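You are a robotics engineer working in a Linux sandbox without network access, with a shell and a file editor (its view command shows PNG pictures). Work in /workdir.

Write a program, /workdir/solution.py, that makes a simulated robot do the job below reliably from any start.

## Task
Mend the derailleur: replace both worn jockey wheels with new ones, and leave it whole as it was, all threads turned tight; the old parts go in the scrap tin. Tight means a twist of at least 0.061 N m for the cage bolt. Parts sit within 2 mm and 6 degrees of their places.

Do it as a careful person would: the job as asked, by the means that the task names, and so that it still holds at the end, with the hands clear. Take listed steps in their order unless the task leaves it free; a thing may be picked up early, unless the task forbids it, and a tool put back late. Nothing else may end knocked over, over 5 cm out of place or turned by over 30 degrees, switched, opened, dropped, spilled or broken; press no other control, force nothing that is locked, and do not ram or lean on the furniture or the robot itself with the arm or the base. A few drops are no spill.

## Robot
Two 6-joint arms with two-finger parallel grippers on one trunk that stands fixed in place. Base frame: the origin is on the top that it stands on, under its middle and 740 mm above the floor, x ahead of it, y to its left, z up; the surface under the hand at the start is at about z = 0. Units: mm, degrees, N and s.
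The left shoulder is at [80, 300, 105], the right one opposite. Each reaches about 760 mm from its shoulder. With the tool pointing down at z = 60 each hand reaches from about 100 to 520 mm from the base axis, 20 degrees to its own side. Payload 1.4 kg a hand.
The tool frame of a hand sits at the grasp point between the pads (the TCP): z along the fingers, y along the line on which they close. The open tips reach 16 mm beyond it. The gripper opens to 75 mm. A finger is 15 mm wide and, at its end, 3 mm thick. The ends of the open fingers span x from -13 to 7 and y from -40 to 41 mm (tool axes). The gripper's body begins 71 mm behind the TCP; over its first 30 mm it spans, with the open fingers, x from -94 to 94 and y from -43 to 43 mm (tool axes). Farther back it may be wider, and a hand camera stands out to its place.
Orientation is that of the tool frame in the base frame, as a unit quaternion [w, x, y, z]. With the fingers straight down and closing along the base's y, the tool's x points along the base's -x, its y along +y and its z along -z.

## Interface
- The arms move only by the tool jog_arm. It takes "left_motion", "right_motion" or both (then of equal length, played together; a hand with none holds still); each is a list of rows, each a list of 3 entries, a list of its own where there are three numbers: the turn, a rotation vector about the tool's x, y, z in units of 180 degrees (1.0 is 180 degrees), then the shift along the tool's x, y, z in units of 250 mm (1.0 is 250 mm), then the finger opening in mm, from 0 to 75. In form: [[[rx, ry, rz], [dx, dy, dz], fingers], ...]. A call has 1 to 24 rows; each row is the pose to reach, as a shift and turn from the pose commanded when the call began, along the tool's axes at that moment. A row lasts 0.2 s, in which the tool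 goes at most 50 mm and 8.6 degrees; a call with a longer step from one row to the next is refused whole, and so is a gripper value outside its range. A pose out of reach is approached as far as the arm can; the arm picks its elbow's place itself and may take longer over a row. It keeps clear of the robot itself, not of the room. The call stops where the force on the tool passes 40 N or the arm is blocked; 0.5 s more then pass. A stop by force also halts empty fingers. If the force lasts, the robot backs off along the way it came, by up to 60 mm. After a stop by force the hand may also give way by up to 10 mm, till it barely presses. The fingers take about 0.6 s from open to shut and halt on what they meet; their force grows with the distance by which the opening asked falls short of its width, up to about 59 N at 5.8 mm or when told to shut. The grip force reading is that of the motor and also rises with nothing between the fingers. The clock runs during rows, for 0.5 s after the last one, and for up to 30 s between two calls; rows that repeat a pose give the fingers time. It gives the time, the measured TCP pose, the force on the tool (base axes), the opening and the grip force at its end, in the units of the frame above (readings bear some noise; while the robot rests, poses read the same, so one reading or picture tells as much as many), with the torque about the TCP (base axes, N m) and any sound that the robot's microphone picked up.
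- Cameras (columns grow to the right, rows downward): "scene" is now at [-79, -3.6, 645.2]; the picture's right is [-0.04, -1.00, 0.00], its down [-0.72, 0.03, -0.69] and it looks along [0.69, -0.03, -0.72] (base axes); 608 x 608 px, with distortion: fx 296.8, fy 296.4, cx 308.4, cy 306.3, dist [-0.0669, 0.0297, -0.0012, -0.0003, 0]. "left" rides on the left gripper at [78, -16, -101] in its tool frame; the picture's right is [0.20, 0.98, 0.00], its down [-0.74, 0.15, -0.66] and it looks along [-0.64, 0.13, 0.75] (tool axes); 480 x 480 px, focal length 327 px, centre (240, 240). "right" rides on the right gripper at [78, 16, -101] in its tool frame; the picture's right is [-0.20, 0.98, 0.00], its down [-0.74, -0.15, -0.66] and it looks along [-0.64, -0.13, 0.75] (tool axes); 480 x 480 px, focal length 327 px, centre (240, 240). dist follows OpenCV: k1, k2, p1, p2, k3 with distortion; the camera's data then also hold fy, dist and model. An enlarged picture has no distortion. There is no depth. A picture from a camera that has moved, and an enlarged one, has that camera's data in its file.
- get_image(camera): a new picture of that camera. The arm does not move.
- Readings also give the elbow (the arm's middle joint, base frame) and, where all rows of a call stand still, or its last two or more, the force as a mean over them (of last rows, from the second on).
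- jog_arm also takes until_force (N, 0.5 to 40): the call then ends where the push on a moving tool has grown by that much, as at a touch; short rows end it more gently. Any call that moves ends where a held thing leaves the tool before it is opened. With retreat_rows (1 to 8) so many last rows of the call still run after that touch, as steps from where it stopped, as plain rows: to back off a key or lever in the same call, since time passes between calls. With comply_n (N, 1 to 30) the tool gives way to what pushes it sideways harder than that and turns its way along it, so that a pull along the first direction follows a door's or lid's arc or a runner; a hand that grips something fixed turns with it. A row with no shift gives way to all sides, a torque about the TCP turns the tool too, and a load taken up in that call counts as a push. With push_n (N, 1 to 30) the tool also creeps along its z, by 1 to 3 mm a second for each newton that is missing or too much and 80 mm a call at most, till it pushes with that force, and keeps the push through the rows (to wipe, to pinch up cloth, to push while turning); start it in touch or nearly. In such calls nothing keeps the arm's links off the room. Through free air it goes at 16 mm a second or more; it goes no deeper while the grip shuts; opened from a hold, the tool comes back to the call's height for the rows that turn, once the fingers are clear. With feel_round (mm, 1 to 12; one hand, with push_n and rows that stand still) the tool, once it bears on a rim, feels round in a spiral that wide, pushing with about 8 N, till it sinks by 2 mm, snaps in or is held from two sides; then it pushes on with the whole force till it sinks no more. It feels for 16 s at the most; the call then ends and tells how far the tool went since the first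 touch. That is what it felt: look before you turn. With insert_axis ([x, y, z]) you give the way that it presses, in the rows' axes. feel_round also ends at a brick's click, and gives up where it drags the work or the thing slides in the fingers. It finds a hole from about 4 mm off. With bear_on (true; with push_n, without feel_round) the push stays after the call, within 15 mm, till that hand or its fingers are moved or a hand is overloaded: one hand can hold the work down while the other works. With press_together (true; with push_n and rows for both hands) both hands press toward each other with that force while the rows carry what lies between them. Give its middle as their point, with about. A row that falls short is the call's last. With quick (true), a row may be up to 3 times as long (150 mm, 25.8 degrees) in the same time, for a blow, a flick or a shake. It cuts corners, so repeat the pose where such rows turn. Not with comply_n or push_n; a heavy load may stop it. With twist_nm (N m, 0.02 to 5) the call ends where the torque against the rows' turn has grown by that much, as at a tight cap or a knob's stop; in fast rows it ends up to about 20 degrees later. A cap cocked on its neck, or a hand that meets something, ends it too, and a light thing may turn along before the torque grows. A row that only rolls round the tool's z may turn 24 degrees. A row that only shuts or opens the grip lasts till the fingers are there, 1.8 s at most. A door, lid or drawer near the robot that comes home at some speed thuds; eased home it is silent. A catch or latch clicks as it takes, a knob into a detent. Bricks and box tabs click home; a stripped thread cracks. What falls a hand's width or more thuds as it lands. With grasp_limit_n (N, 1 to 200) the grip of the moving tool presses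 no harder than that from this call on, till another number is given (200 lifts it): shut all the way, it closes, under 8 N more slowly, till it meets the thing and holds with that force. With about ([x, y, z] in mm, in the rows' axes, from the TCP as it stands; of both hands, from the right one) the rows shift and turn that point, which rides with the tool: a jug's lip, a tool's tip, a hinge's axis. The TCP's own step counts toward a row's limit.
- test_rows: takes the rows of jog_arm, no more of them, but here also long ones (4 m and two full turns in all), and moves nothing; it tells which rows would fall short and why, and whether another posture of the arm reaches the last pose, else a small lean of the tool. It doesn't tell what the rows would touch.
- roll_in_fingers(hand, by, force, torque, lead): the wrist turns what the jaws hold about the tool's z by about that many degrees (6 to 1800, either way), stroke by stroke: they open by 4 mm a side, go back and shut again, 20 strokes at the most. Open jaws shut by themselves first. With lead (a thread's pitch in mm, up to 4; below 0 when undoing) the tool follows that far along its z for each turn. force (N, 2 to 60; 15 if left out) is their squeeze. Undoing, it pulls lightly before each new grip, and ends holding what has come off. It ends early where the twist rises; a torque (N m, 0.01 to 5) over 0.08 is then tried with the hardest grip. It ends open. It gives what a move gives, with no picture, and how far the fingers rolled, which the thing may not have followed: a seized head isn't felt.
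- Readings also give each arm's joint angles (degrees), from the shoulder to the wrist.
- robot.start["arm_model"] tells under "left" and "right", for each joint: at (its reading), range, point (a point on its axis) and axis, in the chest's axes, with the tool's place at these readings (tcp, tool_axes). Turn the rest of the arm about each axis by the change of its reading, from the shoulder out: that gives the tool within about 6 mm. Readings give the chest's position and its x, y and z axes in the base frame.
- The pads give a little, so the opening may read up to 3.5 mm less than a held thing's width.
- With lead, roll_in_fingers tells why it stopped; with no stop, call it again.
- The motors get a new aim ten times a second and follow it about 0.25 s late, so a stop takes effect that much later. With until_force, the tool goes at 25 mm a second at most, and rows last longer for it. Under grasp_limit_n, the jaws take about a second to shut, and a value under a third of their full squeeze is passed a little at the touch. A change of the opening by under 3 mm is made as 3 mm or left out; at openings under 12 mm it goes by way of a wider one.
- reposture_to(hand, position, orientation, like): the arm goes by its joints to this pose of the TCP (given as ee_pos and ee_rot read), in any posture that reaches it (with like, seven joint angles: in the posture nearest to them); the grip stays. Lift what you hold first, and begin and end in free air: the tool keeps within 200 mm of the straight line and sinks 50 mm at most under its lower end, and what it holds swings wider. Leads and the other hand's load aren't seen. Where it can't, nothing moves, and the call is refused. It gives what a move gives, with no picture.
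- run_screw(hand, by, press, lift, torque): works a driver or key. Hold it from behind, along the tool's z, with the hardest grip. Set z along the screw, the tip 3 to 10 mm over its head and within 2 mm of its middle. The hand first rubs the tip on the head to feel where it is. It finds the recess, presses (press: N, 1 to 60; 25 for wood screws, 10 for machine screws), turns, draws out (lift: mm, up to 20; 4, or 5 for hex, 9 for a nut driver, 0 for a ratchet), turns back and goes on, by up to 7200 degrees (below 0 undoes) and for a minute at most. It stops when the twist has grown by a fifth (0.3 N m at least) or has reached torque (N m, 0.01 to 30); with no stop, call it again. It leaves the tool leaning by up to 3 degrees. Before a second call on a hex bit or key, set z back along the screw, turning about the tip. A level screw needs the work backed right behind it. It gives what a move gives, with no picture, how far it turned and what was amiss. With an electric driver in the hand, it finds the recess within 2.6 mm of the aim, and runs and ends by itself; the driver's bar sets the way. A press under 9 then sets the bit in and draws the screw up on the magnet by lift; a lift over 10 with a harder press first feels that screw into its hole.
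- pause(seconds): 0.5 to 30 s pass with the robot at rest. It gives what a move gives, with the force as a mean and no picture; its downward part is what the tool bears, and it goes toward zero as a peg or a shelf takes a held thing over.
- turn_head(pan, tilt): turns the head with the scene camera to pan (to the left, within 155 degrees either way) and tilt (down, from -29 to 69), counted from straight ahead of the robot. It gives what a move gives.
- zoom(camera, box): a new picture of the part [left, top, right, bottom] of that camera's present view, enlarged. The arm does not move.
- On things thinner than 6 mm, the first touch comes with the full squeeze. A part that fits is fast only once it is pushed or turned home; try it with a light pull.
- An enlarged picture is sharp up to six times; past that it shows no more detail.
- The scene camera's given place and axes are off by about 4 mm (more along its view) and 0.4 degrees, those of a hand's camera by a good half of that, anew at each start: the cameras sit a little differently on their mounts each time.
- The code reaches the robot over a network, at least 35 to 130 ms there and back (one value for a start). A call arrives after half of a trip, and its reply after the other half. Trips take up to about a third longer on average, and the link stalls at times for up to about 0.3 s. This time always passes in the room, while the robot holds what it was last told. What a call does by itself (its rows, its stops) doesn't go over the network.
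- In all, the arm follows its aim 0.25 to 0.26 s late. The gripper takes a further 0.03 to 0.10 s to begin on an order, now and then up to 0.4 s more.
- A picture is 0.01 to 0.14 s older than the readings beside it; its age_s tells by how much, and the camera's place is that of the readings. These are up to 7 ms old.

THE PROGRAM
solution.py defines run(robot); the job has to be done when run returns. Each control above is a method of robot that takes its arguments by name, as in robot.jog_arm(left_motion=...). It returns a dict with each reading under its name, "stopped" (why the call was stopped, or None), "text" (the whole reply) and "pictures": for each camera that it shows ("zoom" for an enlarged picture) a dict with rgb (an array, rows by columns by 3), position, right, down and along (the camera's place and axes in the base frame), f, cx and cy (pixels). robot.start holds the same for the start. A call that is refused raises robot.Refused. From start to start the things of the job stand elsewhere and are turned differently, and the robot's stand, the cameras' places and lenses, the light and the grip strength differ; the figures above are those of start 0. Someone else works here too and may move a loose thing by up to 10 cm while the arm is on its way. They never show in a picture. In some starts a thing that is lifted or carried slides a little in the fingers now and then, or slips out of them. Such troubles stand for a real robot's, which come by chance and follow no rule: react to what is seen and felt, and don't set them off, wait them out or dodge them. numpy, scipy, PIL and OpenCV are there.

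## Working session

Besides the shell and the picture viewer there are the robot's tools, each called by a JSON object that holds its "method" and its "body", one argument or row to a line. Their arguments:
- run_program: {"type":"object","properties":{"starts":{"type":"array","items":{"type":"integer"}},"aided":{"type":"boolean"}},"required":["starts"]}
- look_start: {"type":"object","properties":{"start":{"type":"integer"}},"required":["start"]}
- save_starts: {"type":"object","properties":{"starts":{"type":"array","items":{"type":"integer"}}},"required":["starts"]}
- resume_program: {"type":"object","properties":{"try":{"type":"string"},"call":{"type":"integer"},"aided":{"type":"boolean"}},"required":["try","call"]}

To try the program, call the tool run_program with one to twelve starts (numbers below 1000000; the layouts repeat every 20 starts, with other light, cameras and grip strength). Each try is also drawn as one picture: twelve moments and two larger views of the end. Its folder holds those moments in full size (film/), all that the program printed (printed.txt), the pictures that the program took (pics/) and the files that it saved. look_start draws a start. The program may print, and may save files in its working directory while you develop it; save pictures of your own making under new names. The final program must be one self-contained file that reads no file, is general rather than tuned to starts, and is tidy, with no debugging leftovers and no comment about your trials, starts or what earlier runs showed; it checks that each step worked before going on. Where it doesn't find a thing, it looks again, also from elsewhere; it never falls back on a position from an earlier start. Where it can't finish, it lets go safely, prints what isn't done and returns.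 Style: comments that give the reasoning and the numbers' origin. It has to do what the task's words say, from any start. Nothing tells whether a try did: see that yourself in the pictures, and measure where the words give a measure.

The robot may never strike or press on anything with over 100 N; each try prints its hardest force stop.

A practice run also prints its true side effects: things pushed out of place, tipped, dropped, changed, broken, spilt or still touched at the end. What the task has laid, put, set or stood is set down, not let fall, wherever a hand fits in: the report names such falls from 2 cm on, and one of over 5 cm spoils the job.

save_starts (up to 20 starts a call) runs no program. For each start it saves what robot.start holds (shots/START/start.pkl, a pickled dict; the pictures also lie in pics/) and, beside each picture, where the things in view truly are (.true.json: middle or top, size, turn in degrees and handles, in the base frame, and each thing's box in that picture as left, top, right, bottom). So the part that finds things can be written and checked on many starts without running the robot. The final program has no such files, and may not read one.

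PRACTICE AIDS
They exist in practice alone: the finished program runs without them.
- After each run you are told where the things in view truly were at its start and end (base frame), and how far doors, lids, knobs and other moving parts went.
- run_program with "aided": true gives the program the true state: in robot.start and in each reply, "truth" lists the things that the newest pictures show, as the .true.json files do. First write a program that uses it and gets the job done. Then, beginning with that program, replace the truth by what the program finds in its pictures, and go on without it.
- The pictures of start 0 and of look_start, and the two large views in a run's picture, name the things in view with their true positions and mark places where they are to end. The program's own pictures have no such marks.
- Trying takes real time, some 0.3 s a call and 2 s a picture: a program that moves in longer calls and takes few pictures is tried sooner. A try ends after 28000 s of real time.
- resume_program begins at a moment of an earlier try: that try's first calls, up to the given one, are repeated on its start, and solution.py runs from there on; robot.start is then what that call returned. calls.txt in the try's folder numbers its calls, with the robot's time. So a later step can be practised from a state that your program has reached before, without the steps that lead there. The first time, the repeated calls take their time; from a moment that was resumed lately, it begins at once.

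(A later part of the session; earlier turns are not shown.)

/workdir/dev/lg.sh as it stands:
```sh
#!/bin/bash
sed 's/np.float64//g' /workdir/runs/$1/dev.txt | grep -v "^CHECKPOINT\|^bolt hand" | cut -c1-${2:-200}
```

View /workdir/runs/036_start94/film.png

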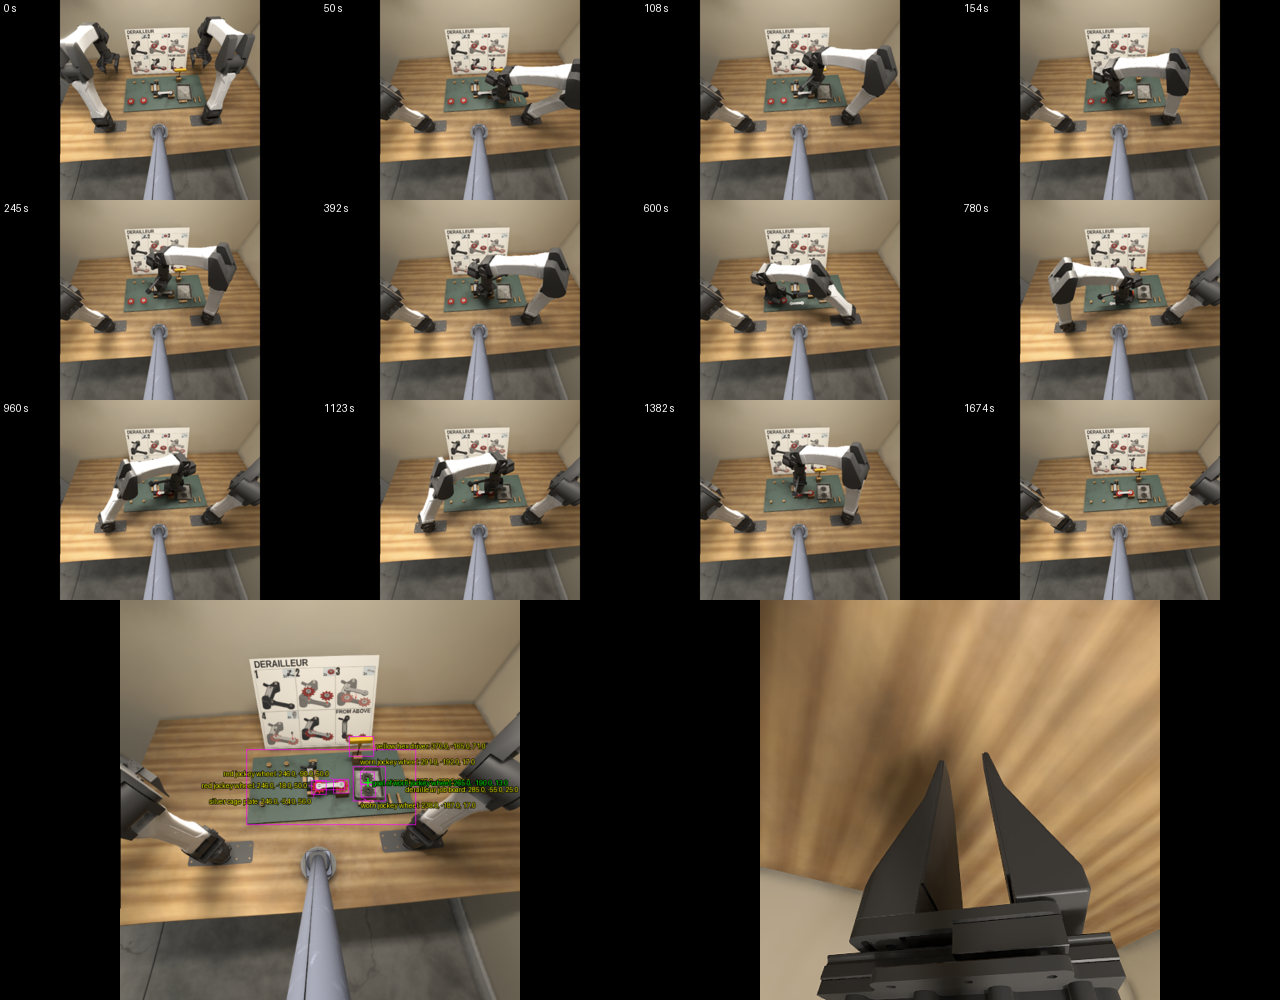

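```bash
cd /workdir/dev; ./lg.sh 036_start96 170 | awk '/STEP 10/,/STEP 11/' | head -120
```

```text
STEP 10 putting the cage plate back [367, 675.4]
choose cage plate [  inf  1.54 16.68   inf] right [-39.92  -0.42  58.  ] (89.20679514340355, 90.134690275472)
  fit 38 post 0 75 0.85 [-40.07 -37.13  56.  ] yaw 0.0 tilt 0.0 moved [-0.23 -0.46  0.  ] [ 0. -0.  0.]
  fit 39 post 1 87 0.99 [-40.2   34.72  56.  ] yaw -0.0 tilt 0.0 moved [-0.2  -1.11  0.  ] [ 0. -0. -0.]
choose cage plate [  inf  1.57 16.8    inf] right [-40.13  -1.21  58.  ] (89.20679514340355, 90.10708838138197)
  tin [  45. -215.    9.] -0.0 0.40 [0.  2.5 0. ]
  fit 40 cage plate 164 0.76 [ -83.8  -214.71   23.83] yaw -0.7 tilt 1.2 moved [ 0.06 -0.13 -0.01] [-0.32  0.08  0.1 ]
  fit 41 cage plate 65 0.55 [ -84.16 -214.82   23.78] yaw -1.1 tilt 1.2 moved [-0.36 -0.11 -0.05] [-0.01 -0.08 -0.4 ]
holds cage plate [ 0.38  0.34 10.26] r t 717.2 tip [ -83.81 -214.42   19.04] yaw 89.0 tilt 0.3 w 14.8 grip 35.3 F [ 0.2 -0.7  0.1] T [0.0, 0.01, 0.0]  
  fit 42 held cage plate 95 0.77 [-39.42  -1.22  63.43] yaw 0.3 tilt 0.8 moved [ 0.27  0.53 -1.22] [0.98 0.04 0.16]
   hop cage plate (0, 3.5) [ 0.42  3.47 -0.19] F -0 t 734
   hop cage plate [0. 0.] [-0.15  0.76 -0.79] F 1 t 746
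   hop cage plate [0. 0.] [-0.23 -0.17 -0.47] F 2 t 753
   hop cage plate [0. 0.] [ 0.23  0.23 -0.51] F 2 t 761
  fit 43 held cage plate 98 0.78 [-39.74  -1.64  62.76] yaw 0.1 tilt 0.9 moved [ 0.05  0.23 -0.69] [1.27 0.03 0.06]
   hop cage plate (0, 3.5) [-0.16  3.23 -0.25] F 1 t 772
   hop cage plate [0.7 0. ] [ 0.75  0.66 -1.11] F 1 t 783
   hop cage plate [0.22 0.67] [ 0.91  0.5  -0.76] F 1 t 791
   hop cage plate [-0.57  0.41] [-0.85 -0.08 -1.35] F 2 t 799
   hop cage plate [-0.57 -0.41] [-0.29 -0.65 -1.18] F -1 t 805
   hop cage plate [ 0.22 -0.67] [-0.34 -1.31 -1.23] F -0 t 811
  fit 44 held cage plate 102 0.82 [-40.07  -1.92  65.05] yaw -0.1 tilt 0.9 moved [ 0.12 -0.08 -0.08] [ 1.34  0.06 -0.22]
   hop cage plate (0, 3.5) [ 0.02  3.4  -0.55] F 2 t 822
   hop cage plate [0. 0.] [-0.2  -0.75 -0.63] F 1 t 835
   hop cage plate [0. 0.] [-0.18  0.14 -0.94] F 2 t 842
  fit 45 held cage plate 102 0.8 [-39.95  -1.49  63.27] yaw 0.0 tilt 0.7 moved [ 0.02  0.12 -0.35] [0.86 0.   0.08]
   hop cage plate (0, 3.5) [ 0.47  3.74 -0.97] F 0 t 854
   hop cage plate [1.3 0. ] [ 1.67  0.78 -0.44] F 2 t 865
   hop cage plate [0.92 0.92] [ 0.72  0.92 -0.59] F 1 t 872
   hop cage plate [0.  1.3] [ 0.52 -0.14 -0.33] F 0 t 880
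   hop cage plate [-0.92  0.92] [-1.45  0.16 -0.79] F -1 t 887
   hop cage plate [-1.3  0. ] [-1.52  0.01 -0.84] F 1 t 895
   hop cage plate [-0.92 -0.92] [-1.78 -1.77 -0.52] F -0 t 902
   hop cage plate [-0.  -1.3] [ 0.12 -1.82 -0.67] F 2 t 909
   hop cage plate [ 0.92 -0.92] [ 1.22 -0.92 -0.79] F 1 t 915
  fit 46 held cage plate 101 0.8 [-39.93  -2.27  67.28] yaw 0.1 tilt 1.4 moved [-0.03  0.35 -0.74] [1.18 0.05 0.2 ]
   hop cage plate (0, 3.5) [-0.98  3.14 -1.47] F 0 t 927
   hop cage plate [0.7 0. ] [ 0.59  0.44 -0.42] F 2 t 942
   hop cage plate [0.22 0.67] [ 0.3   0.06 -0.14] F 1 t 946
   hop cage plate [-0.57  0.41] [-0.63 -0.03 -1.35] F 0 t 954
   hop cage plate [-0.57 -0.41] [-0.57 -0.35 -1.55] F -1 t 961
   hop cage plate [ 0.22 -0.67] [ 0.02 -0.45 -0.72] F -1 t 969
  fit 47 held cage plate 114 0.9 [-39.45  -0.59  63.46] yaw 0.3 tilt 1.9 moved [ 0.05  0.55 -1.03] [ 0.75 -0.01  0.11]
   hop cage plate (0, 3.5) [-0.49  3.6  -1.33] F 2 t 981
   hop cage plate [2. 0.] [ 0.64 -0.73 -0.05] F -0 t 994
   hop cage plate [1.73 1.  ] [1.78 0.88 0.13] F -1 t 1002
   hop cage plate [1.   1.73] [ 0.6   1.65 -0.23] F -0 t 1007
   hop cage plate [0. 2.] [-0.01  1.97 -0.13] F 0 t 1014
   hop cage plate [-1.    1.73] [-1.09  1.95 -0.11] F 2 t 1022
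   hop cage plate [-1.73  1.  ] [-1.03  1.78 -0.26] F 1 t 1029
   hop cage plate [-2.  0.] [-1.9   0.65 -0.2 ] F 3 t 1037
   hop cage plate [-1.73 -1.  ] [-2.18 -0.94  0.24] F 3 t 1044
   hop cage plate [-1.   -1.73] [-1.43 -1.49  0.07] F 1 t 1052
   hop cage plate [-0. -2.] [-0.38 -2.03  0.39] F 4 t 1056
   hop cage plate [ 1.   -1.73] [ 1.33 -1.7  -0.06] F 3 t 1062
   hop cage plate [ 1.73 -1.  ] [ 0.77 -1.   -0.18] F 1 t 1070
TROUBLE the cage plate does not go into its place [642, 1071.4]
   snapshot [('red jockey wheel', [295.0, 9.0, 50.0], -103.0, 0), ('red jockey wheel', [295.0, 81.0, 50.0], 169.0, 0), ('silver cage plate', [295.0, 44.0, 59.0], -90.0, 1
choose cage plate [1.11 0.18 1.09 0.18 0.27 0.17] right [-105.    0.   13.] (None, 89.61175224478319)
  tin [  45. -215.    9.] -0.0 -0.00 [0. 0. 0.]
  fit 48 held cage plate 114 0.9 [-104.32    1.17   46.96] yaw 0.0 tilt 0.5 moved [ 0.15  0.59 -1.17] [0.04 0.02 0.  ]
  fit 49 cage plate 168 0.82 [-104.57    0.47   12.69] yaw -0.5 tilt 0.6 moved [ 0.01 -0.33 -0.31] [-0.51  0.24 -0.51]
DONE cage plate [-104.57    0.47   12.69] t 1087.9 calls 657 [([230.0, 46.0, 11.0], -90.0, 0)]
choose cage plate [ inf 0.59 0.89  inf] right [-40.13  -1.21  58.  ] (89.5091396055293, 90.10708838138197)
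  fit 50 post 0 75 0.85 [-40.05 -36.91  56.  ] yaw -0.0 tilt 0.0 moved [0.01 0.22 0.  ] [ 0. -0. -0.]
  fit 51 post 1 87 0.99 [-40.16  34.9   56.  ] yaw 0.0 tilt 0.0 moved [0.04 0.18 0.  ] [ 0. -0.  0.]
choose cage plate [ inf 0.55 0.85  inf] right [-40.11  -1.01  58.  ] (89.5091396055293, 90.09007783032274)
  tin [  45. -215.    9.] -0.0 -0.00 [0. 0. 0.]
  fit 52 cage plate 187 0.86 [-104.57    0.69   12.65] yaw -0.5 tilt 0.3 moved [-0.    0.21 -0.04] [ 0.22 -0.08 -0.02]
  fit 53 cage plate 100 0.79 [-104.82    0.59   12.44] yaw -0.6 tilt 0.5 moved [-0.25 -0.1  -0.21] [ 0.25  0.29 -0.09]
holds cage plate [ 0.08  0.05 12.24] r t 1110.4 tip [-104.76    0.68    9.68] yaw 89.5 tilt 0.2 w 14.8 grip 36.2 F [ 0.1 -0.9  0.7] T [0.0, -0.02, -0.02]  
  fit 54 held cage plate 99 0.78 [-39.91   0.34  66.62] yaw 0.4 tilt 1.1 moved [ 0.03  0.42 -0.91] [0.85 0.06 0.3 ]
   hop cage plate (0, 3.5) [ 0.03  3.56 -0.95] F 4 t 1128
   hop cage plate [0. 0.] [-0.75 -0.11 -1.27] F 1 t 1137
   hop cage plate [0. 0.] [-0.7  -0.74 -0.5 ] F 3 t 1145
   hop cage plate [0. 0.] [ 0.02  0.21 -0.7 ] F 2 t 1152
  fit 55 held cage plate 105 0.83 [-39.67  -0.67  63.46] yaw 0.2 tilt 1.0 moved [ 0.1   0.36 -0.54] [1.16 0.01 0.01]
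   hop cage plate (0, 3.5) [ 0.15  4.14 -0.34] F 3 t 1163
   hop cage plate [0.7 0. ] [-0.24  0.69 -1.75] F -1 t 1173
  home cage plate [-0.21  0.61 -0.04]
  fit 56 cage plate 154 0.75 [-39.93  -0.64  57.84] yaw -0.2 tilt 0.5 moved [ 0.39 -0.25 -0.16] [ 0.11  0.49 -0.16]
DONE cage plate [-39.93  -0.64  57.84] t 1177.3 calls 729 [([295.0, 45.0, 56.0], -90.0, 0)]
  fit 57 hole 0 76 0.9 [-40.22  -0.26  58.  ] yaw -0.2 tilt 0.0 moved [-0.29  0.39  0.  ] [-0. -0. -0.]
  fit 58 wheel 0 106 0.91 [-40.08 -35.76  50.  ] yaw 11.6 tilt 0.0 moved [0. 0. 0.] [0. 0. 0.]
  fit 59 hole 1 69 0.83 [-40.42  -0.71  58.  ] yaw -0.2 tilt 0.0 moved [-0.49 -0.06 -0.  ] [-0.  0.  0.]
  fit 60 wheel 1 131 0.89 [-40.34  35.91  50.  ] yaw -10.9 tilt 0.0 moved [0. 0. 0.] [0. 0. 0.]
  fit 61 hole 0 69 0.83 [-39.51  -0.72  58.  ] yaw -0.2 tilt 0.0 moved [ 0.42 -0.08 -0.  ] [ 0. -0.  0.]
  fit 62 wheel 0 119 0.87 [-39.24 -36.55  50.  ] yaw 11.5 tilt 0.0 moved [0. 0. 0.] [0. 0. 0.]
  fit 63 hole 1 74 0.88 [-39.73  -0.83  58.  ] yaw -0.2 tilt 0.0 moved [ 0.19 -0.18  0.  ] [-0.  0. -0.]
  fit 64 wheel 1 102 0.9 [-39.47  35.43  50.  ] yaw -11.2 tilt 0.0 moved [0. 0. 0.] [0. 0. 0.]
plate heights [0.27 0.34] [-0.26 -0.49  0.04 -0.62 -0.39 -0.18 -0.14 -0.26] [-40.05 -36.91 -40.16  34.9 ]
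STEP 11 starting the right cage bolt [745, 1197.4]
```

```bash
cd /workdir/dev; ./lg.sh 036_start94 170 | awk '/STEP 8/,/STEP 12/' | head -160
```

```text
STEP 8 fitting the right new wheel [307, 570.5]
choose right new wheel [0.67 1.11] right [-40.44 -36.22  50.  ] ((69.50434724007692), (45.0274829286418))
  fit 29 post 0 88 1.0 [-41.24 -36.46  56.  ] yaw -0.0 tilt 0.0 moved [-0.8  -0.24  0.  ] [ 0. -0. -0.]
choose right new wheel [0.67 1.12] right [-41.24 -36.46  50.  ] ((69.50434724007692), (45.124663713899196))
  tin [ -20. -135.    9.] -6.0 -0.00 [0. 0. 0.]
  fit 30 right new wheel 210 0.9 [-69.64 144.92  24.76] yaw -8.3 tilt 0.2 moved [ 0.36 -0.08 -0.24] [ 0.21 -0.05 -8.25]
TROUBLE the fingers do not get down beside the right new wheel [328, 607.3]
   snapshot [('red jockey wheel', [215.0, 90.0, 25.0], -90.0, 0), ('red jockey wheel', [215.0, 175.0, 25.0], -90.0, 0), ('silver cage plate', [194.0, 5.0, 11.0], -90.0, 0
choose right new wheel [0.67 1.12] right [-41.24 -36.46  50.  ] ((69.45421386941305), (45.124663713899196))
  fit 31 post 0 87 0.99 [-41.25 -36.47  56.  ] yaw 0.0 tilt 0.0 moved [-0.01 -0.02  0.  ] [ 0. -0.  0.]
choose right new wheel [0.67 1.12] right [-41.25 -36.47  50.  ] ((69.45421386941305), (45.12484560710189))
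  tin [ -20. -135.    9.] -6.0 -0.00 [0. 0. 0.]
  fit 32 right new wheel 211 0.91 [-69.87 144.26  24.62] yaw -8.2 tilt 0.3 moved [-0.23 -0.66 -0.14] [ 0.03 -0.03  0.07]
  fit 33 right new wheel 182 0.9 [-69.38 145.04  24.35] yaw -8.5 tilt 0.2 moved [ 0.49  0.77 -0.27] [-0.03  0.03 -0.28]
holds right new wheel [-1.45 -0.14 11.42] r t 638.7 tip [-70.02 143.72  20.77] yaw 69.4 tilt 0.1 w 46.6 grip 37.4 F [2.5 2.6 0.1] T [-0.03, 0.08, 0.03]  
  fit 34 held right new wheel 181 0.89 [-39.93 -35.08  65.36] yaw -32.7 tilt 0.4 moved [ 0.07  0.06 -0.15] [ 0.09 -0.07 -0.11]
   hop right new wheel [0. 0.] [ 0.45 -0.3  -5.72] F 1 t 655
  home right new wheel [ 1.03  0.14 -0.69]
  fit 35 right new wheel 215 0.91 [-40.54 -36.64  49.48] yaw -33.2 tilt 0.1 moved [-0.32 -0.31 -0.52] [-0.09 -0.03 -0.2 ]
DONE right new wheel [-40.54 -36.64  49.48] t 660.3 calls 368 [([245.0, -91.0, 50.0], -115.0, 0), ([215.0, 175.0, 25.0], -90.0, 0)]
STEP 9 fitting the left new wheel [368, 660.3]
choose left new wheel [3.77 0.33] left [-40.49  36.09  50.  ] ((-40.44895474540323), (-111.1490391911278))
  fit 36 post 1 88 1.0 [-40.43  36.38  56.  ] yaw -0.0 tilt 0.0 moved [0.06 0.29 0.  ] [-0.  0. -0.]
choose left new wheel [3.77 0.33] left [-40.43  36.38  50.  ] ((-40.44895474540323), (-111.11845713758814))
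  tin [ -20. -135.    9.] -6.0 0.00 [0. 0. 0.]
  fit 37 left new wheel 212 0.9 [-69.95 230.    24.42] yaw -8.2 tilt 0.3 moved [ 0.05 -0.   -0.58] [ 0.27  0.08 -8.16]
  fit 38 left new wheel 201 0.89 [-69.08 229.26  24.47] yaw -3.9 tilt 1.7 moved [ 0.87 -0.74  0.05] [ 0.67 -1.43  4.28]
holds left new wheel [-0.14 -0.02 10.61] l t 698.0 tip [-69.17 229.36  20.08] yaw -40.5 tilt 0.0 w 45.8 grip 36.1 F [ 0.4 -0.2  0.1] T [-0.01, -0.02, 0.04]  
  fit 39 held left new wheel 194 0.89 [-40.02  35.89  65.73] yaw -74.7 tilt 0.5 moved [-0.01 -0.1  -0.11] [-0.17 -0.36 -0.02]
   hop left new wheel [0. 0.] [ 0.58  0.75 -0.01] F 2 t 720
   hop left new wheel [0. 0.] [ 0.35 -0.03 -0.72] F 2 t 728
   hop left new wheel [0. 0.] [ 0.59  0.31 -4.61] F 1 t 735
  home left new wheel [ 0.1  -0.04 -0.6 ]
  fit 40 left new wheel 216 0.92 [-40.32  36.65  49.9 ] yaw -74.9 tilt 0.0 moved [ 0.01  0.31 -0.1 ] [-0.05  0.   -0.11]
DONE left new wheel [-40.32  36.65  49.9 ] t 740.7 calls 418 [([244.0, -91.0, 50.0], -115.0, 0), ([245.0, -19.0, 50.0], -157.0, 0)]
STEP 10 putting the cage plate back [418, 740.7]
choose cage plate [ inf 0.58 0.6   inf] left [-40.84  -0.04  58.  ] (-90.39436122958297, -90.64761830628431)
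  fit 41 post 0 86 0.98 [-40.81 -35.37  56.  ] yaw -0.0 tilt 0.0 moved [0.44 1.1  0.  ] [-0. -0. -0.]
  fit 42 post 1 71 0.81 [-40.47  36.43  56.  ] yaw -0.0 tilt 0.0 moved [-0.04  0.05  0.  ] [-0. -0. -0.]
choose cage plate [ inf 0.71 0.47  inf] left [-40.64   0.53  58.  ] (-90.39436122958297, -90.27306259543731)
  tin [  -7.5 -110.     9. ] -6.0 0.09 [12.5 25.   0. ]
  fit 43 board 516 0.76 [280.6  -54.62  -8.13] yaw 0.0 tilt 0.5 moved [0. 0. 0.] [0. 0. 0.]
  tin [ -15.  -137.5    9. ] -6.0 0.95 None
  fit 44 cage plate 180 0.83 [-90.47  59.94  12.57] yaw -0.2 tilt 0.7 moved [ 0.06  0.15 -0.24] [0.43 0.16 0.15]
  fit 45 cage plate 86 0.73 [-91.03  59.86  12.31] yaw -0.1 tilt 1.0 moved [-0.56 -0.08 -0.26] [-0.27  0.42  0.11]
holds cage plate [-1.66  0.06 11.87] l t 790.2 tip [-91.05  61.55   9.19] yaw -90.3 tilt 0.7 w 14.9 grip 35.2 F [ 0.8 -0.4  0.1] T [0.04, 0.02, 0.02]  
  fit 46 held cage plate 101 0.84 [-40.2    0.97  63.65] yaw -0.7 tilt 0.8 moved [ 0.03 -0.53 -1.04] [-1.   -0.06 -0.48]
   hop cage plate (0, 3.5) [ 0.93  2.95 -0.8 ] F 2 t 810
   hop cage plate [0. 0.] [-0.22 -0.64 -1.43] F 0 t 822
   hop cage plate [0. 0.] [ 0.07  0.11 -0.78] F 0 t 829
   hop cage plate [0. 0.] [ 1.68 -0.07 -0.6 ] F 1 t 836
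  fit 47 held cage plate 105 0.84 [-39.45  -0.04  63.49] yaw -0.2 tilt 1.1 moved [ 0.09 -0.29 -0.47] [-1.4  -0.14 -0.02]
   hop cage plate (0, 3.5) [ 0.85  2.69 -0.63] F 3 t 848
   hop cage plate [0.7 0. ] [ 0.46  0.86 -0.82] F 1 t 857
   hop cage plate [0.22 0.67] [ 0.34 -0.03 -0.82] F 2 t 863
   hop cage plate [-0.57  0.41] [-0.36  0.89 -0.54] F 1 t 870
   hop cage plate [-0.57 -0.41] [-0.01 -0.86 -0.58] F 2 t 878
   hop cage plate [ 0.22 -0.67] [ 1.68 -0.72 -1.  ] F 2 t 885
  fit 48 held cage plate 109 0.85 [-40.6    0.6   63.75] yaw -0.1 tilt 1.1 moved [ 0.05 -0.18 -0.4 ] [-1.23 -0.14  0.01]
   hop cage plate (0, 3.5) [-0.26  3.61 -0.47] F 1 t 897
   hop cage plate [0. 0.] [ 0.64  0.34 -1.11] F 1 t 907
   hop cage plate [0. 0.] [ 0.81  0.26 -1.21] F 2 t 915
  fit 49 held cage plate 109 0.84 [-40.57  -0.15  66.  ] yaw -0.2 tilt 0.9 moved [ 0.01 -0.02 -0.18] [-0.82 -0.16 -0.03]
   hop cage plate (0, 3.5) [ 0.1   3.77 -0.41] F 1 t 926
   hop cage plate [1.3 0. ] [ 1.68 -1.22 -0.66] F 5 t 936
   hop cage plate [0.92 0.92] [ 1.25  0.88 -0.79] F 1 t 942
   hop cage plate [0.  1.3] [ 0.64  0.98 -1.06] F 2 t 948
   hop cage plate [-0.92  0.92] [-1.36  1.67 -1.2 ] F 2 t 956
   hop cage plate [-1.3  0. ] [ 0.01  0.52 -1.31] F -0 t 963
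   hop cage plate [-0.92 -0.92] [-1.9   0.78 -0.75] F -0 t 968
   hop cage plate [-0.  -1.3] [-0.1  -0.98 -1.53] F -1 t 975
   hop cage plate [ 0.92 -0.92] [ 1.36 -0.54 -0.77] F 2 t 982
  fit 50 held cage plate 109 0.84 [-39.19  -0.31  66.02] yaw -0.5 tilt 1.4 moved [-0.01 -0.01 -0.16] [-1.26 -0.09 -0.05]
   hop cage plate (0, 3.5) [ 0.35  3.46 -0.29] F 2 t 994
   hop cage plate [0.7 0. ] [ 0.34 -0.73 -1.24] F 0 t 1000
   hop cage plate [0.22 0.67] [-0.2  -0.12 -1.7 ] F 2 t 1007
  home cage plate [ 0.02 -0.    0.5 ]
  fit 51 cage plate 154 0.75 [-40.36   0.61  58.22] yaw 0.4 tilt 1.2 moved [0.26 0.09 0.22] [-1.17 -0.33  0.54]
DONE cage plate [-40.36   0.61  58.22] t 1011.9 calls 616 [([244.0, -54.0, 58.0], -90.0, 3)]
  fit 52 hole 0 62 0.86 [-41.35   0.09  58.  ] yaw 0.4 tilt 0.0 moved [-0.99 -0.52  0.  ] [-0. -0.  0.]
  fit 53 wheel 0 101 0.93 [-39.93 -35.85  50.  ] yaw -0.4 tilt 0.0 moved [0. 0. 0.] [0. 0. 0.]
  fit 54 hole 1 48 0.68 [-41.22   1.18  58.  ] yaw 0.4 tilt 0.0 moved [-0.86  0.57 -0.  ] [-0. -0. -0.]
  fit 55 wheel 1 129 0.91 [-39.68  35.75  50.  ] yaw 16.0 tilt 0.0 moved [0. 0. 0.] [0. 0. 0.]
  fit 56 hole 0 69 0.95 [-40.65   1.44  58.  ] yaw 0.4 tilt 0.0 moved [-0.29  0.83  0.  ] [-0. -0. -0.]
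  fit 57 wheel 0 103 0.8 [-40.84 -36.03  50.  ] yaw -0.6 tilt 0.0 moved [0. 0. 0.] [0. 0. 0.]
  fit 58 hole 1 58 0.79 [-39.9    1.86  58.  ] yaw 0.4 tilt 0.0 moved [ 0.46  1.25 -0.  ] [ 0. -0. -0.]
  fit 59 wheel 1 105 0.91 [-40.41  35.29  50.  ] yaw 15.9 tilt 0.0 moved [0. 0. 0.] [0. 0. 0.]
plate heights [1.76 1.87] [-1.2  -0.05 -1.77  1.43  0.41  1.47  0.29  2.57] [-40.81 -35.37 -40.47  36.43]
TROUBLE the cage plate did not sit on its posts [630, 1027.1]
   snapshot [('red jockey wheel', [244.0, -91.0, 50.0], -115.0, 0), ('red jockey wheel', [245.0, -19.0, 50.0], -164.0, 0), ('silver cage plate', [244.0, -54.0, 58.0], -90
choose cage plate [ inf  inf  inf  inf  inf  inf 1.62  inf 0.71 0.72  inf 0.62 1.36 1.37 0.45 0.45 1.39 0.46  inf  inf  inf  inf  inf  inf] left [-90.  45.  13.] (-89.643
choose cage plate [ inf  inf  inf  inf  inf  inf 1.62  inf 0.71 0.72  inf 0.62 1.36 1.37 0.45 0.45 1.39 0.46  inf  inf  inf  inf  inf  inf] left [-90.  45.  13.] (-89.643
  fit 60 cage plate 159 0.74 [-40.55   0.67  58.27] yaw 0.2 tilt 1.4 moved [-0.19  0.06  0.05] [ 0.07 -0.59 -0.16]
  fit 61 cage plate 94 0.79 [-40.09   0.42  58.25] yaw -0.2 tilt 1.3 moved [ 0.46 -0.26 -0.02] [ 0.06  0.14 -0.4 ]
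holds cage plate [-0.97  0.03 10.7 ] l t 1048.8 tip [-40.08   1.4   53.95] yaw -89.9 tilt 0.6 w 15.0 grip 36.3 F [ 0.8 -1.9  0. ] T [0.04, -0.03, 0.01]  
  tin [ -15.  -137.5    9. ] -6.0 0.09 [0. 0. 0.]
  fit 62 held cage plate 102 0.86 [-91.25  44.97  47.98] yaw -0.2 tilt 0.3 moved [ 0.02 -0.05 -0.15] [-0.14  0.07 -0.09]
  fit 63 cage plate 152 0.74 [-89.25  44.28  12.68] yaw 0.5 tilt 0.5 moved [-0.09  1.42 -0.32] [0.38 0.37 0.45]
DONE cage plate [-89.25  44.28  12.68] t 1066.0 calls 660 [([196.0, -11.0, 11.0], -90.0, 0)]
choose cage plate [ inf 0.75 0.48  inf] left [-40.64   0.53  58.  ] (-89.51453685677278, -90.27306259543731)
  fit 64 post 0 87 0.99 [-39.71 -35.79  56.  ] yaw 0.0 tilt 0.0 moved [ 1.1  -0.42  0.  ] [-0.  0.  0.]
  fit 65 post 1 67 0.76 [-39.96  35.96  56.  ] yaw -0.0 tilt 0.0 moved [ 0.51 -0.47  0.  ] [-0. -0. -0.]
choose cage plate [ inf 0.66 0.54  inf] left [-39.84   0.09  58.  ] (-89.51453685677278, -89.79574347784978)
  tin [ -15. -130.    9.] -4.0 0.11 [0.  7.5 0. ]
  fit 66 cage plate 180 0.83 [-89.27  44.31  12.51] yaw 0.5 tilt 0.6 moved [-0.02  0.03 -0.18] [ 0.02  0.09 -0.02]
  fit 67 cage plate 91 0.77 [-90.78  44.16  12.25] yaw 0.8 tilt 0.9 moved [-1.51 -0.16 -0.25] [-0.3   0.43  0.37]
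holds cage plate [-0.59  0.05 12.75] l t 1091.4 tip [-90.83  44.75  10.  ] yaw -89.4 tilt 0.2 w 14.9 grip 37.6 F [-1.1  2.8  0. ] T [0.0, 0.01, -0.04]  
  fit 68 held cage plate 100 0.83 [-40.63  -0.82  63.88] yaw -0.4 tilt 0.8 moved [ 0.04 -0.45 -0.91] [-0.78 -0.07 -0.37]
   hop cage plate (0, 3.5) [ 0.26  3.66 -0.66] F 1 t 1111
   hop cage plate [0. 0.] [ 0.24 -0.9  -1.31] F -0 t 1127
   hop cage plate [0. 0.] [-1.13  0.63 -1.15] F -2 t 1134
   hop cage plate [0. 0.] [-0.1   0.23 -1.18] F 2 t 1140
  fit 69 held cage plate 104 0.82 [-39.92  -0.66  66.68] yaw 0.1 tilt 1.4 moved [ 0.   -0.28 -0.48] [-1.29 -0.11 -0.2 ]
   hop cage plate (0, 3.5) [ 1.02  2.14 -1.58] F 1 t 1152
   hop cage plate [0.7 0. ] [ 0.3  -0.07 -2.1 ] F 3 t 1159
  home cage plate [ 0.14 -0.21 -0.12]
  fit 70 cage plate 149 0.73 [-39.37  -0.34  57.93] yaw 0.6 tilt 0.5 moved [ 0.33 -0.21 -0.07] [-0.01  0.48  0.52]
DONE cage plate [-39.37  -0.34  57.93] t 1163.9 calls 739 [([246.0, -55.0, 56.0], -90.0, 0)]
  fit 71 hole 0 62 0.86 [-39.32  -0.26  58.  ] yaw 0.6 tilt 0.0 moved [0.05 0.07 0.  ] [-0.  0.  0.]
  fit 72 wheel 0 95 0.92 [-39.24 -36.16  50.  ] yaw -0.2 tilt 0.0 moved [0. 0. 0.] [0. 0. 0.]
  fit 73 hole 1 60 0.81 [-39.    -0.27  58.  ] yaw 0.6 tilt 0.0 moved [ 0.37  0.07 -0.  ] [-0. -0. -0.]
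  fit 74 wheel 1 125 0.9 [-38.96  35.7   50.  ] yaw 15.2 tilt 0.0 moved [0. 0. 0.] [0. 0. 0.]
  fit 75 hole 0 55 0.74 [-40.06  -0.19  58.  ] yaw 0.6 tilt 0.0 moved [-0.69  0.15 -0.  ] [ 0.  0. -0.]
  fit 76 wheel 0 113 0.85 [-40.14 -36.46  50.  ] yaw -0.4 tilt 0.0 moved [0. 0. 0.] [0. 0. 0.]
  fit 77 hole 1 60 0.83 [-39.52  -0.81  58.  ] yaw 0.6 tilt 0.0 moved [-0.16 -0.48 -0.  ] [-0. -0.  0.]
  fit 78 wheel 1 102 0.91 [-39.54  35.12  50.  ] yaw 15.1 tilt 0.0 moved [0. 0. 0.] [0. 0. 0.]
plate heights [0.28 0.06] [ 0.31 -0.1  -0.43  0.03  0.46  0.27 -0.36  0.07] [-39.71 -35.79 -39.96  35.96]
STEP 11 starting the right cage bolt [755, 1181.6]
  tin [ -20. -135.    9.] -6.0 0.54 [-5.   2.5  0. ]
TROUBLE the fingers do not get down beside the right cage bolt [768, 1211.9]
   snapshot [('red jockey wheel', [245.0, -91.0, 50.0], -115.0, 0), ('red jockey wheel', [246.0, -19.0, 50.0], -165.0, 0), ('silver cage plate', [246.0, -55.0, 56.0], -90
  tin [ -20. -135.    9.] -6.0 0.33 [0. 0. 0.]
holds right cage bolt [ 0.43  0.   24.34] r t 1233.5 tip [ -94.56 -129.1    28.34] yaw -1.3 tilt 0.4 w 7.0 grip 42.0 F [-0.6  0.   0.5] T [0.0, 0.02, -0.04]  
  fit 79 held right cage bolt 22 1.0 [ -95.26 -129.38   31.29] yaw 0.1 tilt 0.1 moved [-0.66 -0.08  0.01] [ 0. -0.  0.]
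  fit 80 hole 0 55 0.87 [-39.21  -0.48  58.  ] yaw 0.6 tilt 0.0 moved [ 0.16 -0.14  0.  ] [-0.  0. -0.]
  fit 81 held right cage bolt 22 1.0 [-40.32 -38.75  69.32] yaw 141.4 tilt 0.4 moved [-0.03  0.01 -0.01] [-0.  0.  0.]
   hop right cage bolt (0, 3.5) [0.42 3.74 0.75] F 2 t 1257
   hop right cage bolt [0. 0.] [-0.65 -1.28 -2.27] F 3 t 1267
  home right cage bolt [-0.35 -0.93  0.96]
stroke 0 2165 r t 1272.6 tip [-38.61 -36.67  65.89] yaw -14.8 tilt 0.5 w 6.2 grip 37.7 F [2.  1.9 2.8] T [-0.01, 0.04, 0.04]  
  fit 82 hole 0 26 1.0 [-39.74  -1.05  58.  ] yaw 0.6 tilt 0.0 moved [-0.38 -0.72  0.  ] [ 0. -0.  0.]
stroke 0 2010 r t 1280.5 tip [-39.43 -36.51  63.74] yaw -14.7 tilt 0.3 w 7.1 grip 53.4 F [2.  2.3 2. ] T [-0.13, 0.0, 0.05]  
stroke 0 1855 r t 1289.1 tip [-38.33 -36.53  62.35] yaw -14.9 tilt 0.4 w 6.8 grip 53.0 F [2.5 2.4 2.2] T [-0.09, -0.06, 0.04]  
stroke 0 1701 r t 1296.1 tip [-39.16 -36.79  62.76] yaw -14.9 tilt 0.5 w 7.0 grip 52.5 F [2.6 2.1 2. ] T [-0.11, 0.05, 0.08]  
stroke 0 1546 r t 1303.5 tip [-39.96 -36.48  62.31] yaw -14.7 tilt 0.2 w 7.0 grip 53.1 F [2.3 2.3 0.2] T [-0.03, -0.02, 0.04]  
  fit 83 hole 0 25 1.0 [-39.33  -0.93  58.  ] yaw 0.6 tilt 0.0 moved [ 0.04 -0.6   0.  ] [ 0. -0.  0.]
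stroke 0 1392 r t 1310.9 tip [-38.53 -37.27  62.65] yaw -14.9 tilt 0.4 w 6.8 grip 53.5 F [1.9 2.1 2.7] T [-0.06, -0.01, 0.1]  
stroke 0 1237 r t 1319.6 tip [-39.53 -36.45  62.94] yaw -14.6 tilt 0.6 w 7.0 grip 52.8 F [2.4 2.9 1.5] T [-0.01, 0.01, 0.04]  
STEP 12 starting the left cage bolt [831, 1322.7]
```

```bash
cd /workdir/dev; ./lg.sh 036_start91 190 | awk '/STEP 12/,/STEP 14/' | head -100; python3 hops.py plate 036
```

```text
STEP 12 starting the left cage bolt [511, 914.5]
  tin [  45. -215.    9.] -0.0 0.31 [ 0.  -2.5  0. ]
holds left cage bolt [-0.67  0.   24.17] r t 927.4 tip [ -95.58 -101.36   28.17] yaw 46.0 tilt 0.1 w 6.9 grip 46.7 F [-1.2 -1.9 -0.8] T [-0.01, -0.01, -0.01]  
  fit 57 held left cage bolt 20 1.0 [ -95.64 -101.7    31.18] yaw -0.0 tilt 0.1 moved [-0.35 -0.38 -0.02] [ 0.  0. -0.]
  fit 58 hole 1 38 0.58 [-42.34   0.07  58.  ] yaw -0.9 tilt 0.0 moved [-2.39 -0.62  0.  ] [ 0. -0.  0.]
  fit 59 held left cage bolt 20 1.0 [-42.39  35.63  71.14] yaw 97.9 tilt 0.1 moved [-0.01  0.04  0.01] [-0.  0.  0.]
   hop left cage bolt (0, 3.5) [0.87 3.01 1.31] F 2 t 947
   hop left cage bolt [0. 0.] [ 0.54 -0.35 -1.55] F -0 t 957
   hop left cage bolt [0. 0.] [-0.24 -0.91 -1.37] F 1 t 964
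   hop left cage bolt [0. 0.] [-0.34 -0.31 -1.38] F 1 t 972
  fit 60 held left cage bolt 20 0.95 [-41.04  37.11  71.47] yaw 97.8 tilt 0.1 moved [0.03 0.02 0.03] [-0. -0. -0.]
   hop left cage bolt (0, 3.5) [-0.24  3.82 -0.84] F 3 t 985
   hop left cage bolt [0.7 0. ] [ 0.27 -0.08 -0.46] F 2 t 994
   hop left cage bolt [0.22 0.67] [ 0.33  1.25 -0.37] F 3 t 999
   hop left cage bolt [-0.57  0.41] [-0.64  0.8  -0.48] F 1 t 1007
   hop left cage bolt [-0.57 -0.41] [-0.72 -0.39 -0.28] F 0 t 1014
   hop left cage bolt [ 0.22 -0.67] [ 0.23 -0.69 -0.46] F 0 t 1022
  fit 61 held left cage bolt 21 1.0 [-40.97  36.19  69.13] yaw 97.9 tilt 0.2 moved [0.02 0.03 0.04] [-0. -0.  0.]
   hop left cage bolt (0, 3.5) [-0.36  3.1  -0.47] F 0 t 1034
   hop left cage bolt [0. 0.] [ 0.07 -0.2  -0.34] F 2 t 1041
   hop left cage bolt [0. 0.] [-0.87 -0.43 -0.34] F 0 t 1046
  fit 62 held left cage bolt 20 0.95 [-42.05  35.35  70.87] yaw 97.7 tilt 0.1 moved [ 0.01 -0.    0.02] [ 0. -0.  0.]
   hop left cage bolt (0, 3.5) [ 0.41  3.36 -0.69] F 2 t 1058
   hop left cage bolt [1.3 0. ] [0.94 0.82 0.01] F 3 t 1069
   hop left cage bolt [0.92 0.92] [ 1.14 -0.44 -3.18] F 0 t 1077
  home left cage bolt [ 2.14 -0.4   0.24]
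stroke 1 2165 r t 1082.3 tip [-38.69  35.39  65.02] yaw -10.4 tilt 0.3 w 6.9 grip 45.9 F [2.4 2.9 2.1] T [-0.05, -0.05, 0.04]  
  fit 63 hole 1 27 1.0 [-40.46   0.41  58.  ] yaw -0.9 tilt 0.0 moved [-0.51 -0.28  0.  ] [-0.  0. -0.]
stroke 1 2010 r t 1091.7 tip [-38.58  35.36  62.57] yaw -10.5 tilt 0.3 w 7.3 grip 57.5 F [3.8 4.8 1.9] T [-0.13, 0.04, 0.07]  
stroke 1 1856 r t 1101.3 tip [-39.72  35.78  63.34] yaw -10.4 tilt 0.3 w 6.6 grip 58.0 F [2.3 4.  1.4] T [-0.08, -0.01, 0.05]  
stroke 1 1701 r t 1110.4 tip [-39.08  35.43  62.65] yaw -10.6 tilt 0.2 w 6.9 grip 58.5 F [3.  4.2 1.1] T [0.02, 0.01, 0.07]  
stroke 1 1547 r t 1118.5 tip [-39.41  35.7   62.23] yaw -10.6 tilt 0.1 w 6.9 grip 58.3 F [2.9 3.9 0.8] T [-0.09, -0.01, 0.08]  
  fit 64 hole 1 23 1.0 [-40.77   0.45  58.  ] yaw -0.9 tilt 0.0 moved [-0.82 -0.24  0.  ] [0. 0. 0.]
stroke 1 1392 r t 1127.9 tip [-39.08  34.99  61.97] yaw -10.6 tilt 0.1 w 6.6 grip 58.1 F [3.7 4.5 0.8] T [-0.01, 0.09, 0.05]  
stroke 1 1238 r t 1137.5 tip [-37.83  35.05  61.28] yaw -10.9 tilt 0.2 w 6.9 grip 58.0 F [2.6 3.2 0.7] T [-0.02, 0.07, 0.04]  
STEP 13 tightening the left cage bolt [652, 1141.6]
  fit 65 hole 1 43 0.93 [-40.85   0.01  58.  ] yaw -0.9 tilt 0.0 moved [-0.9  -0.68  0.  ] [0. 0. 0.]
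stroke 1 1083 r t 1162.3 tip [-37.65  34.7   62.01] yaw -27.1 tilt 0.7 w 6.6 grip 57.8 F [3.4 3.6 0.9] T [-0.15, 0.03, 0.07]  
  fit 66 hole 1 29 1.0 [-40.95   0.18  58.  ] yaw -0.9 tilt 0.0 moved [-0.99 -0.51  0.  ] [0. 0. 0.]
stroke 1 912 r t 1173.6 tip [-37.91  34.72  60.66] yaw -26.9 tilt 0.2 w 6.9 grip 58.2 F [ 2.8  2.4 -0.3] T [-0.07, -0.03, 0.04]  
stroke 1 741 r t 1183.7 tip [-38.7   34.67  60.93] yaw -26.8 tilt 0.3 w 6.9 grip 58.4 F [2.8 3.5 0.4] T [-0.11, 0.02, 0.06]  
stroke 1 570 r t 1193.8 tip [-37.63  34.03  61.37] yaw -27.3 tilt 0.2 w 7.3 grip 58.5 F [2.5 3.  0.1] T [-0.1, -0.03, 0.06]  
stroke 1 399 r t 1203.1 tip [-38.27  34.56  61.14] yaw -27.3 tilt 0.4 w 6.9 grip 58.0 F [ 1.8  3.7 -0.5] T [-0.05, 0.02, 0.06]  
  fit 67 hole 1 31 1.0 [-40.93   0.1   58.  ] yaw -0.9 tilt 0.0 moved [-0.98 -0.59  0.  ] [0. 0. 0.]
stroke 1 228 r t 1210.9 tip [-39.3   36.55  60.13] yaw 86.7 tilt 0.1 w 6.9 grip 58.3 F [1.6 2.7 0.2] T [0.06, -0.04, -0.07] stopped in row 7 (right hand): the torque grew by the amount asked
tight at 171.48957932605754
  fit 68 hole 1 43 0.93 [-40.64  -0.67  58.  ] yaw -0.9 tilt 0.0 moved [-0.68 -1.36  0.  ] [0. 0. 0.]
stroke 1 0 r t 1228.7 tip [-37.59  35.38  60.58] yaw 23.7 tilt 0.3 w 6.6 grip 58.1 F [ 1.3  2.6 -0.5] T [-0.06, -0.02, -0.01]  
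  fit 69 hole 1 47 0.96 [-40.55  -0.21  58.  ] yaw -0.9 tilt 0.0 moved [-0.59 -0.9   0.  ] [ 0. -0.  0.]
stroke 1 -119 r t 1250.4 tip [-39.98  34.65  60.84] yaw 86.1 tilt 0.4 w 6.6 grip 58.2 F [3.6 4.3 2.8] T [-0.02, -0.06, -0.11] stopped in row 6 (right hand): the torque grew by the amount ask
DONE left cage bolt [-39.96  35.78  50.  ] t 1253.7 calls 699 [([295.0, 30.0, 57.0], -6.0, 0), ([295.0, -42.0, 59.0], -14.0, 0)]
STEP 14 tightening the right cage bolt [699, 1253.7]Traceback (most recent call last):
  File "/workdir/dev/hops.py", line 13, in <module>
    if l.startswith('   hop') and sys.argv[1] in l: hops.append(arrs(l)[1])
                                                                ~~~~~~~^^^
IndexError: list index out of range
```

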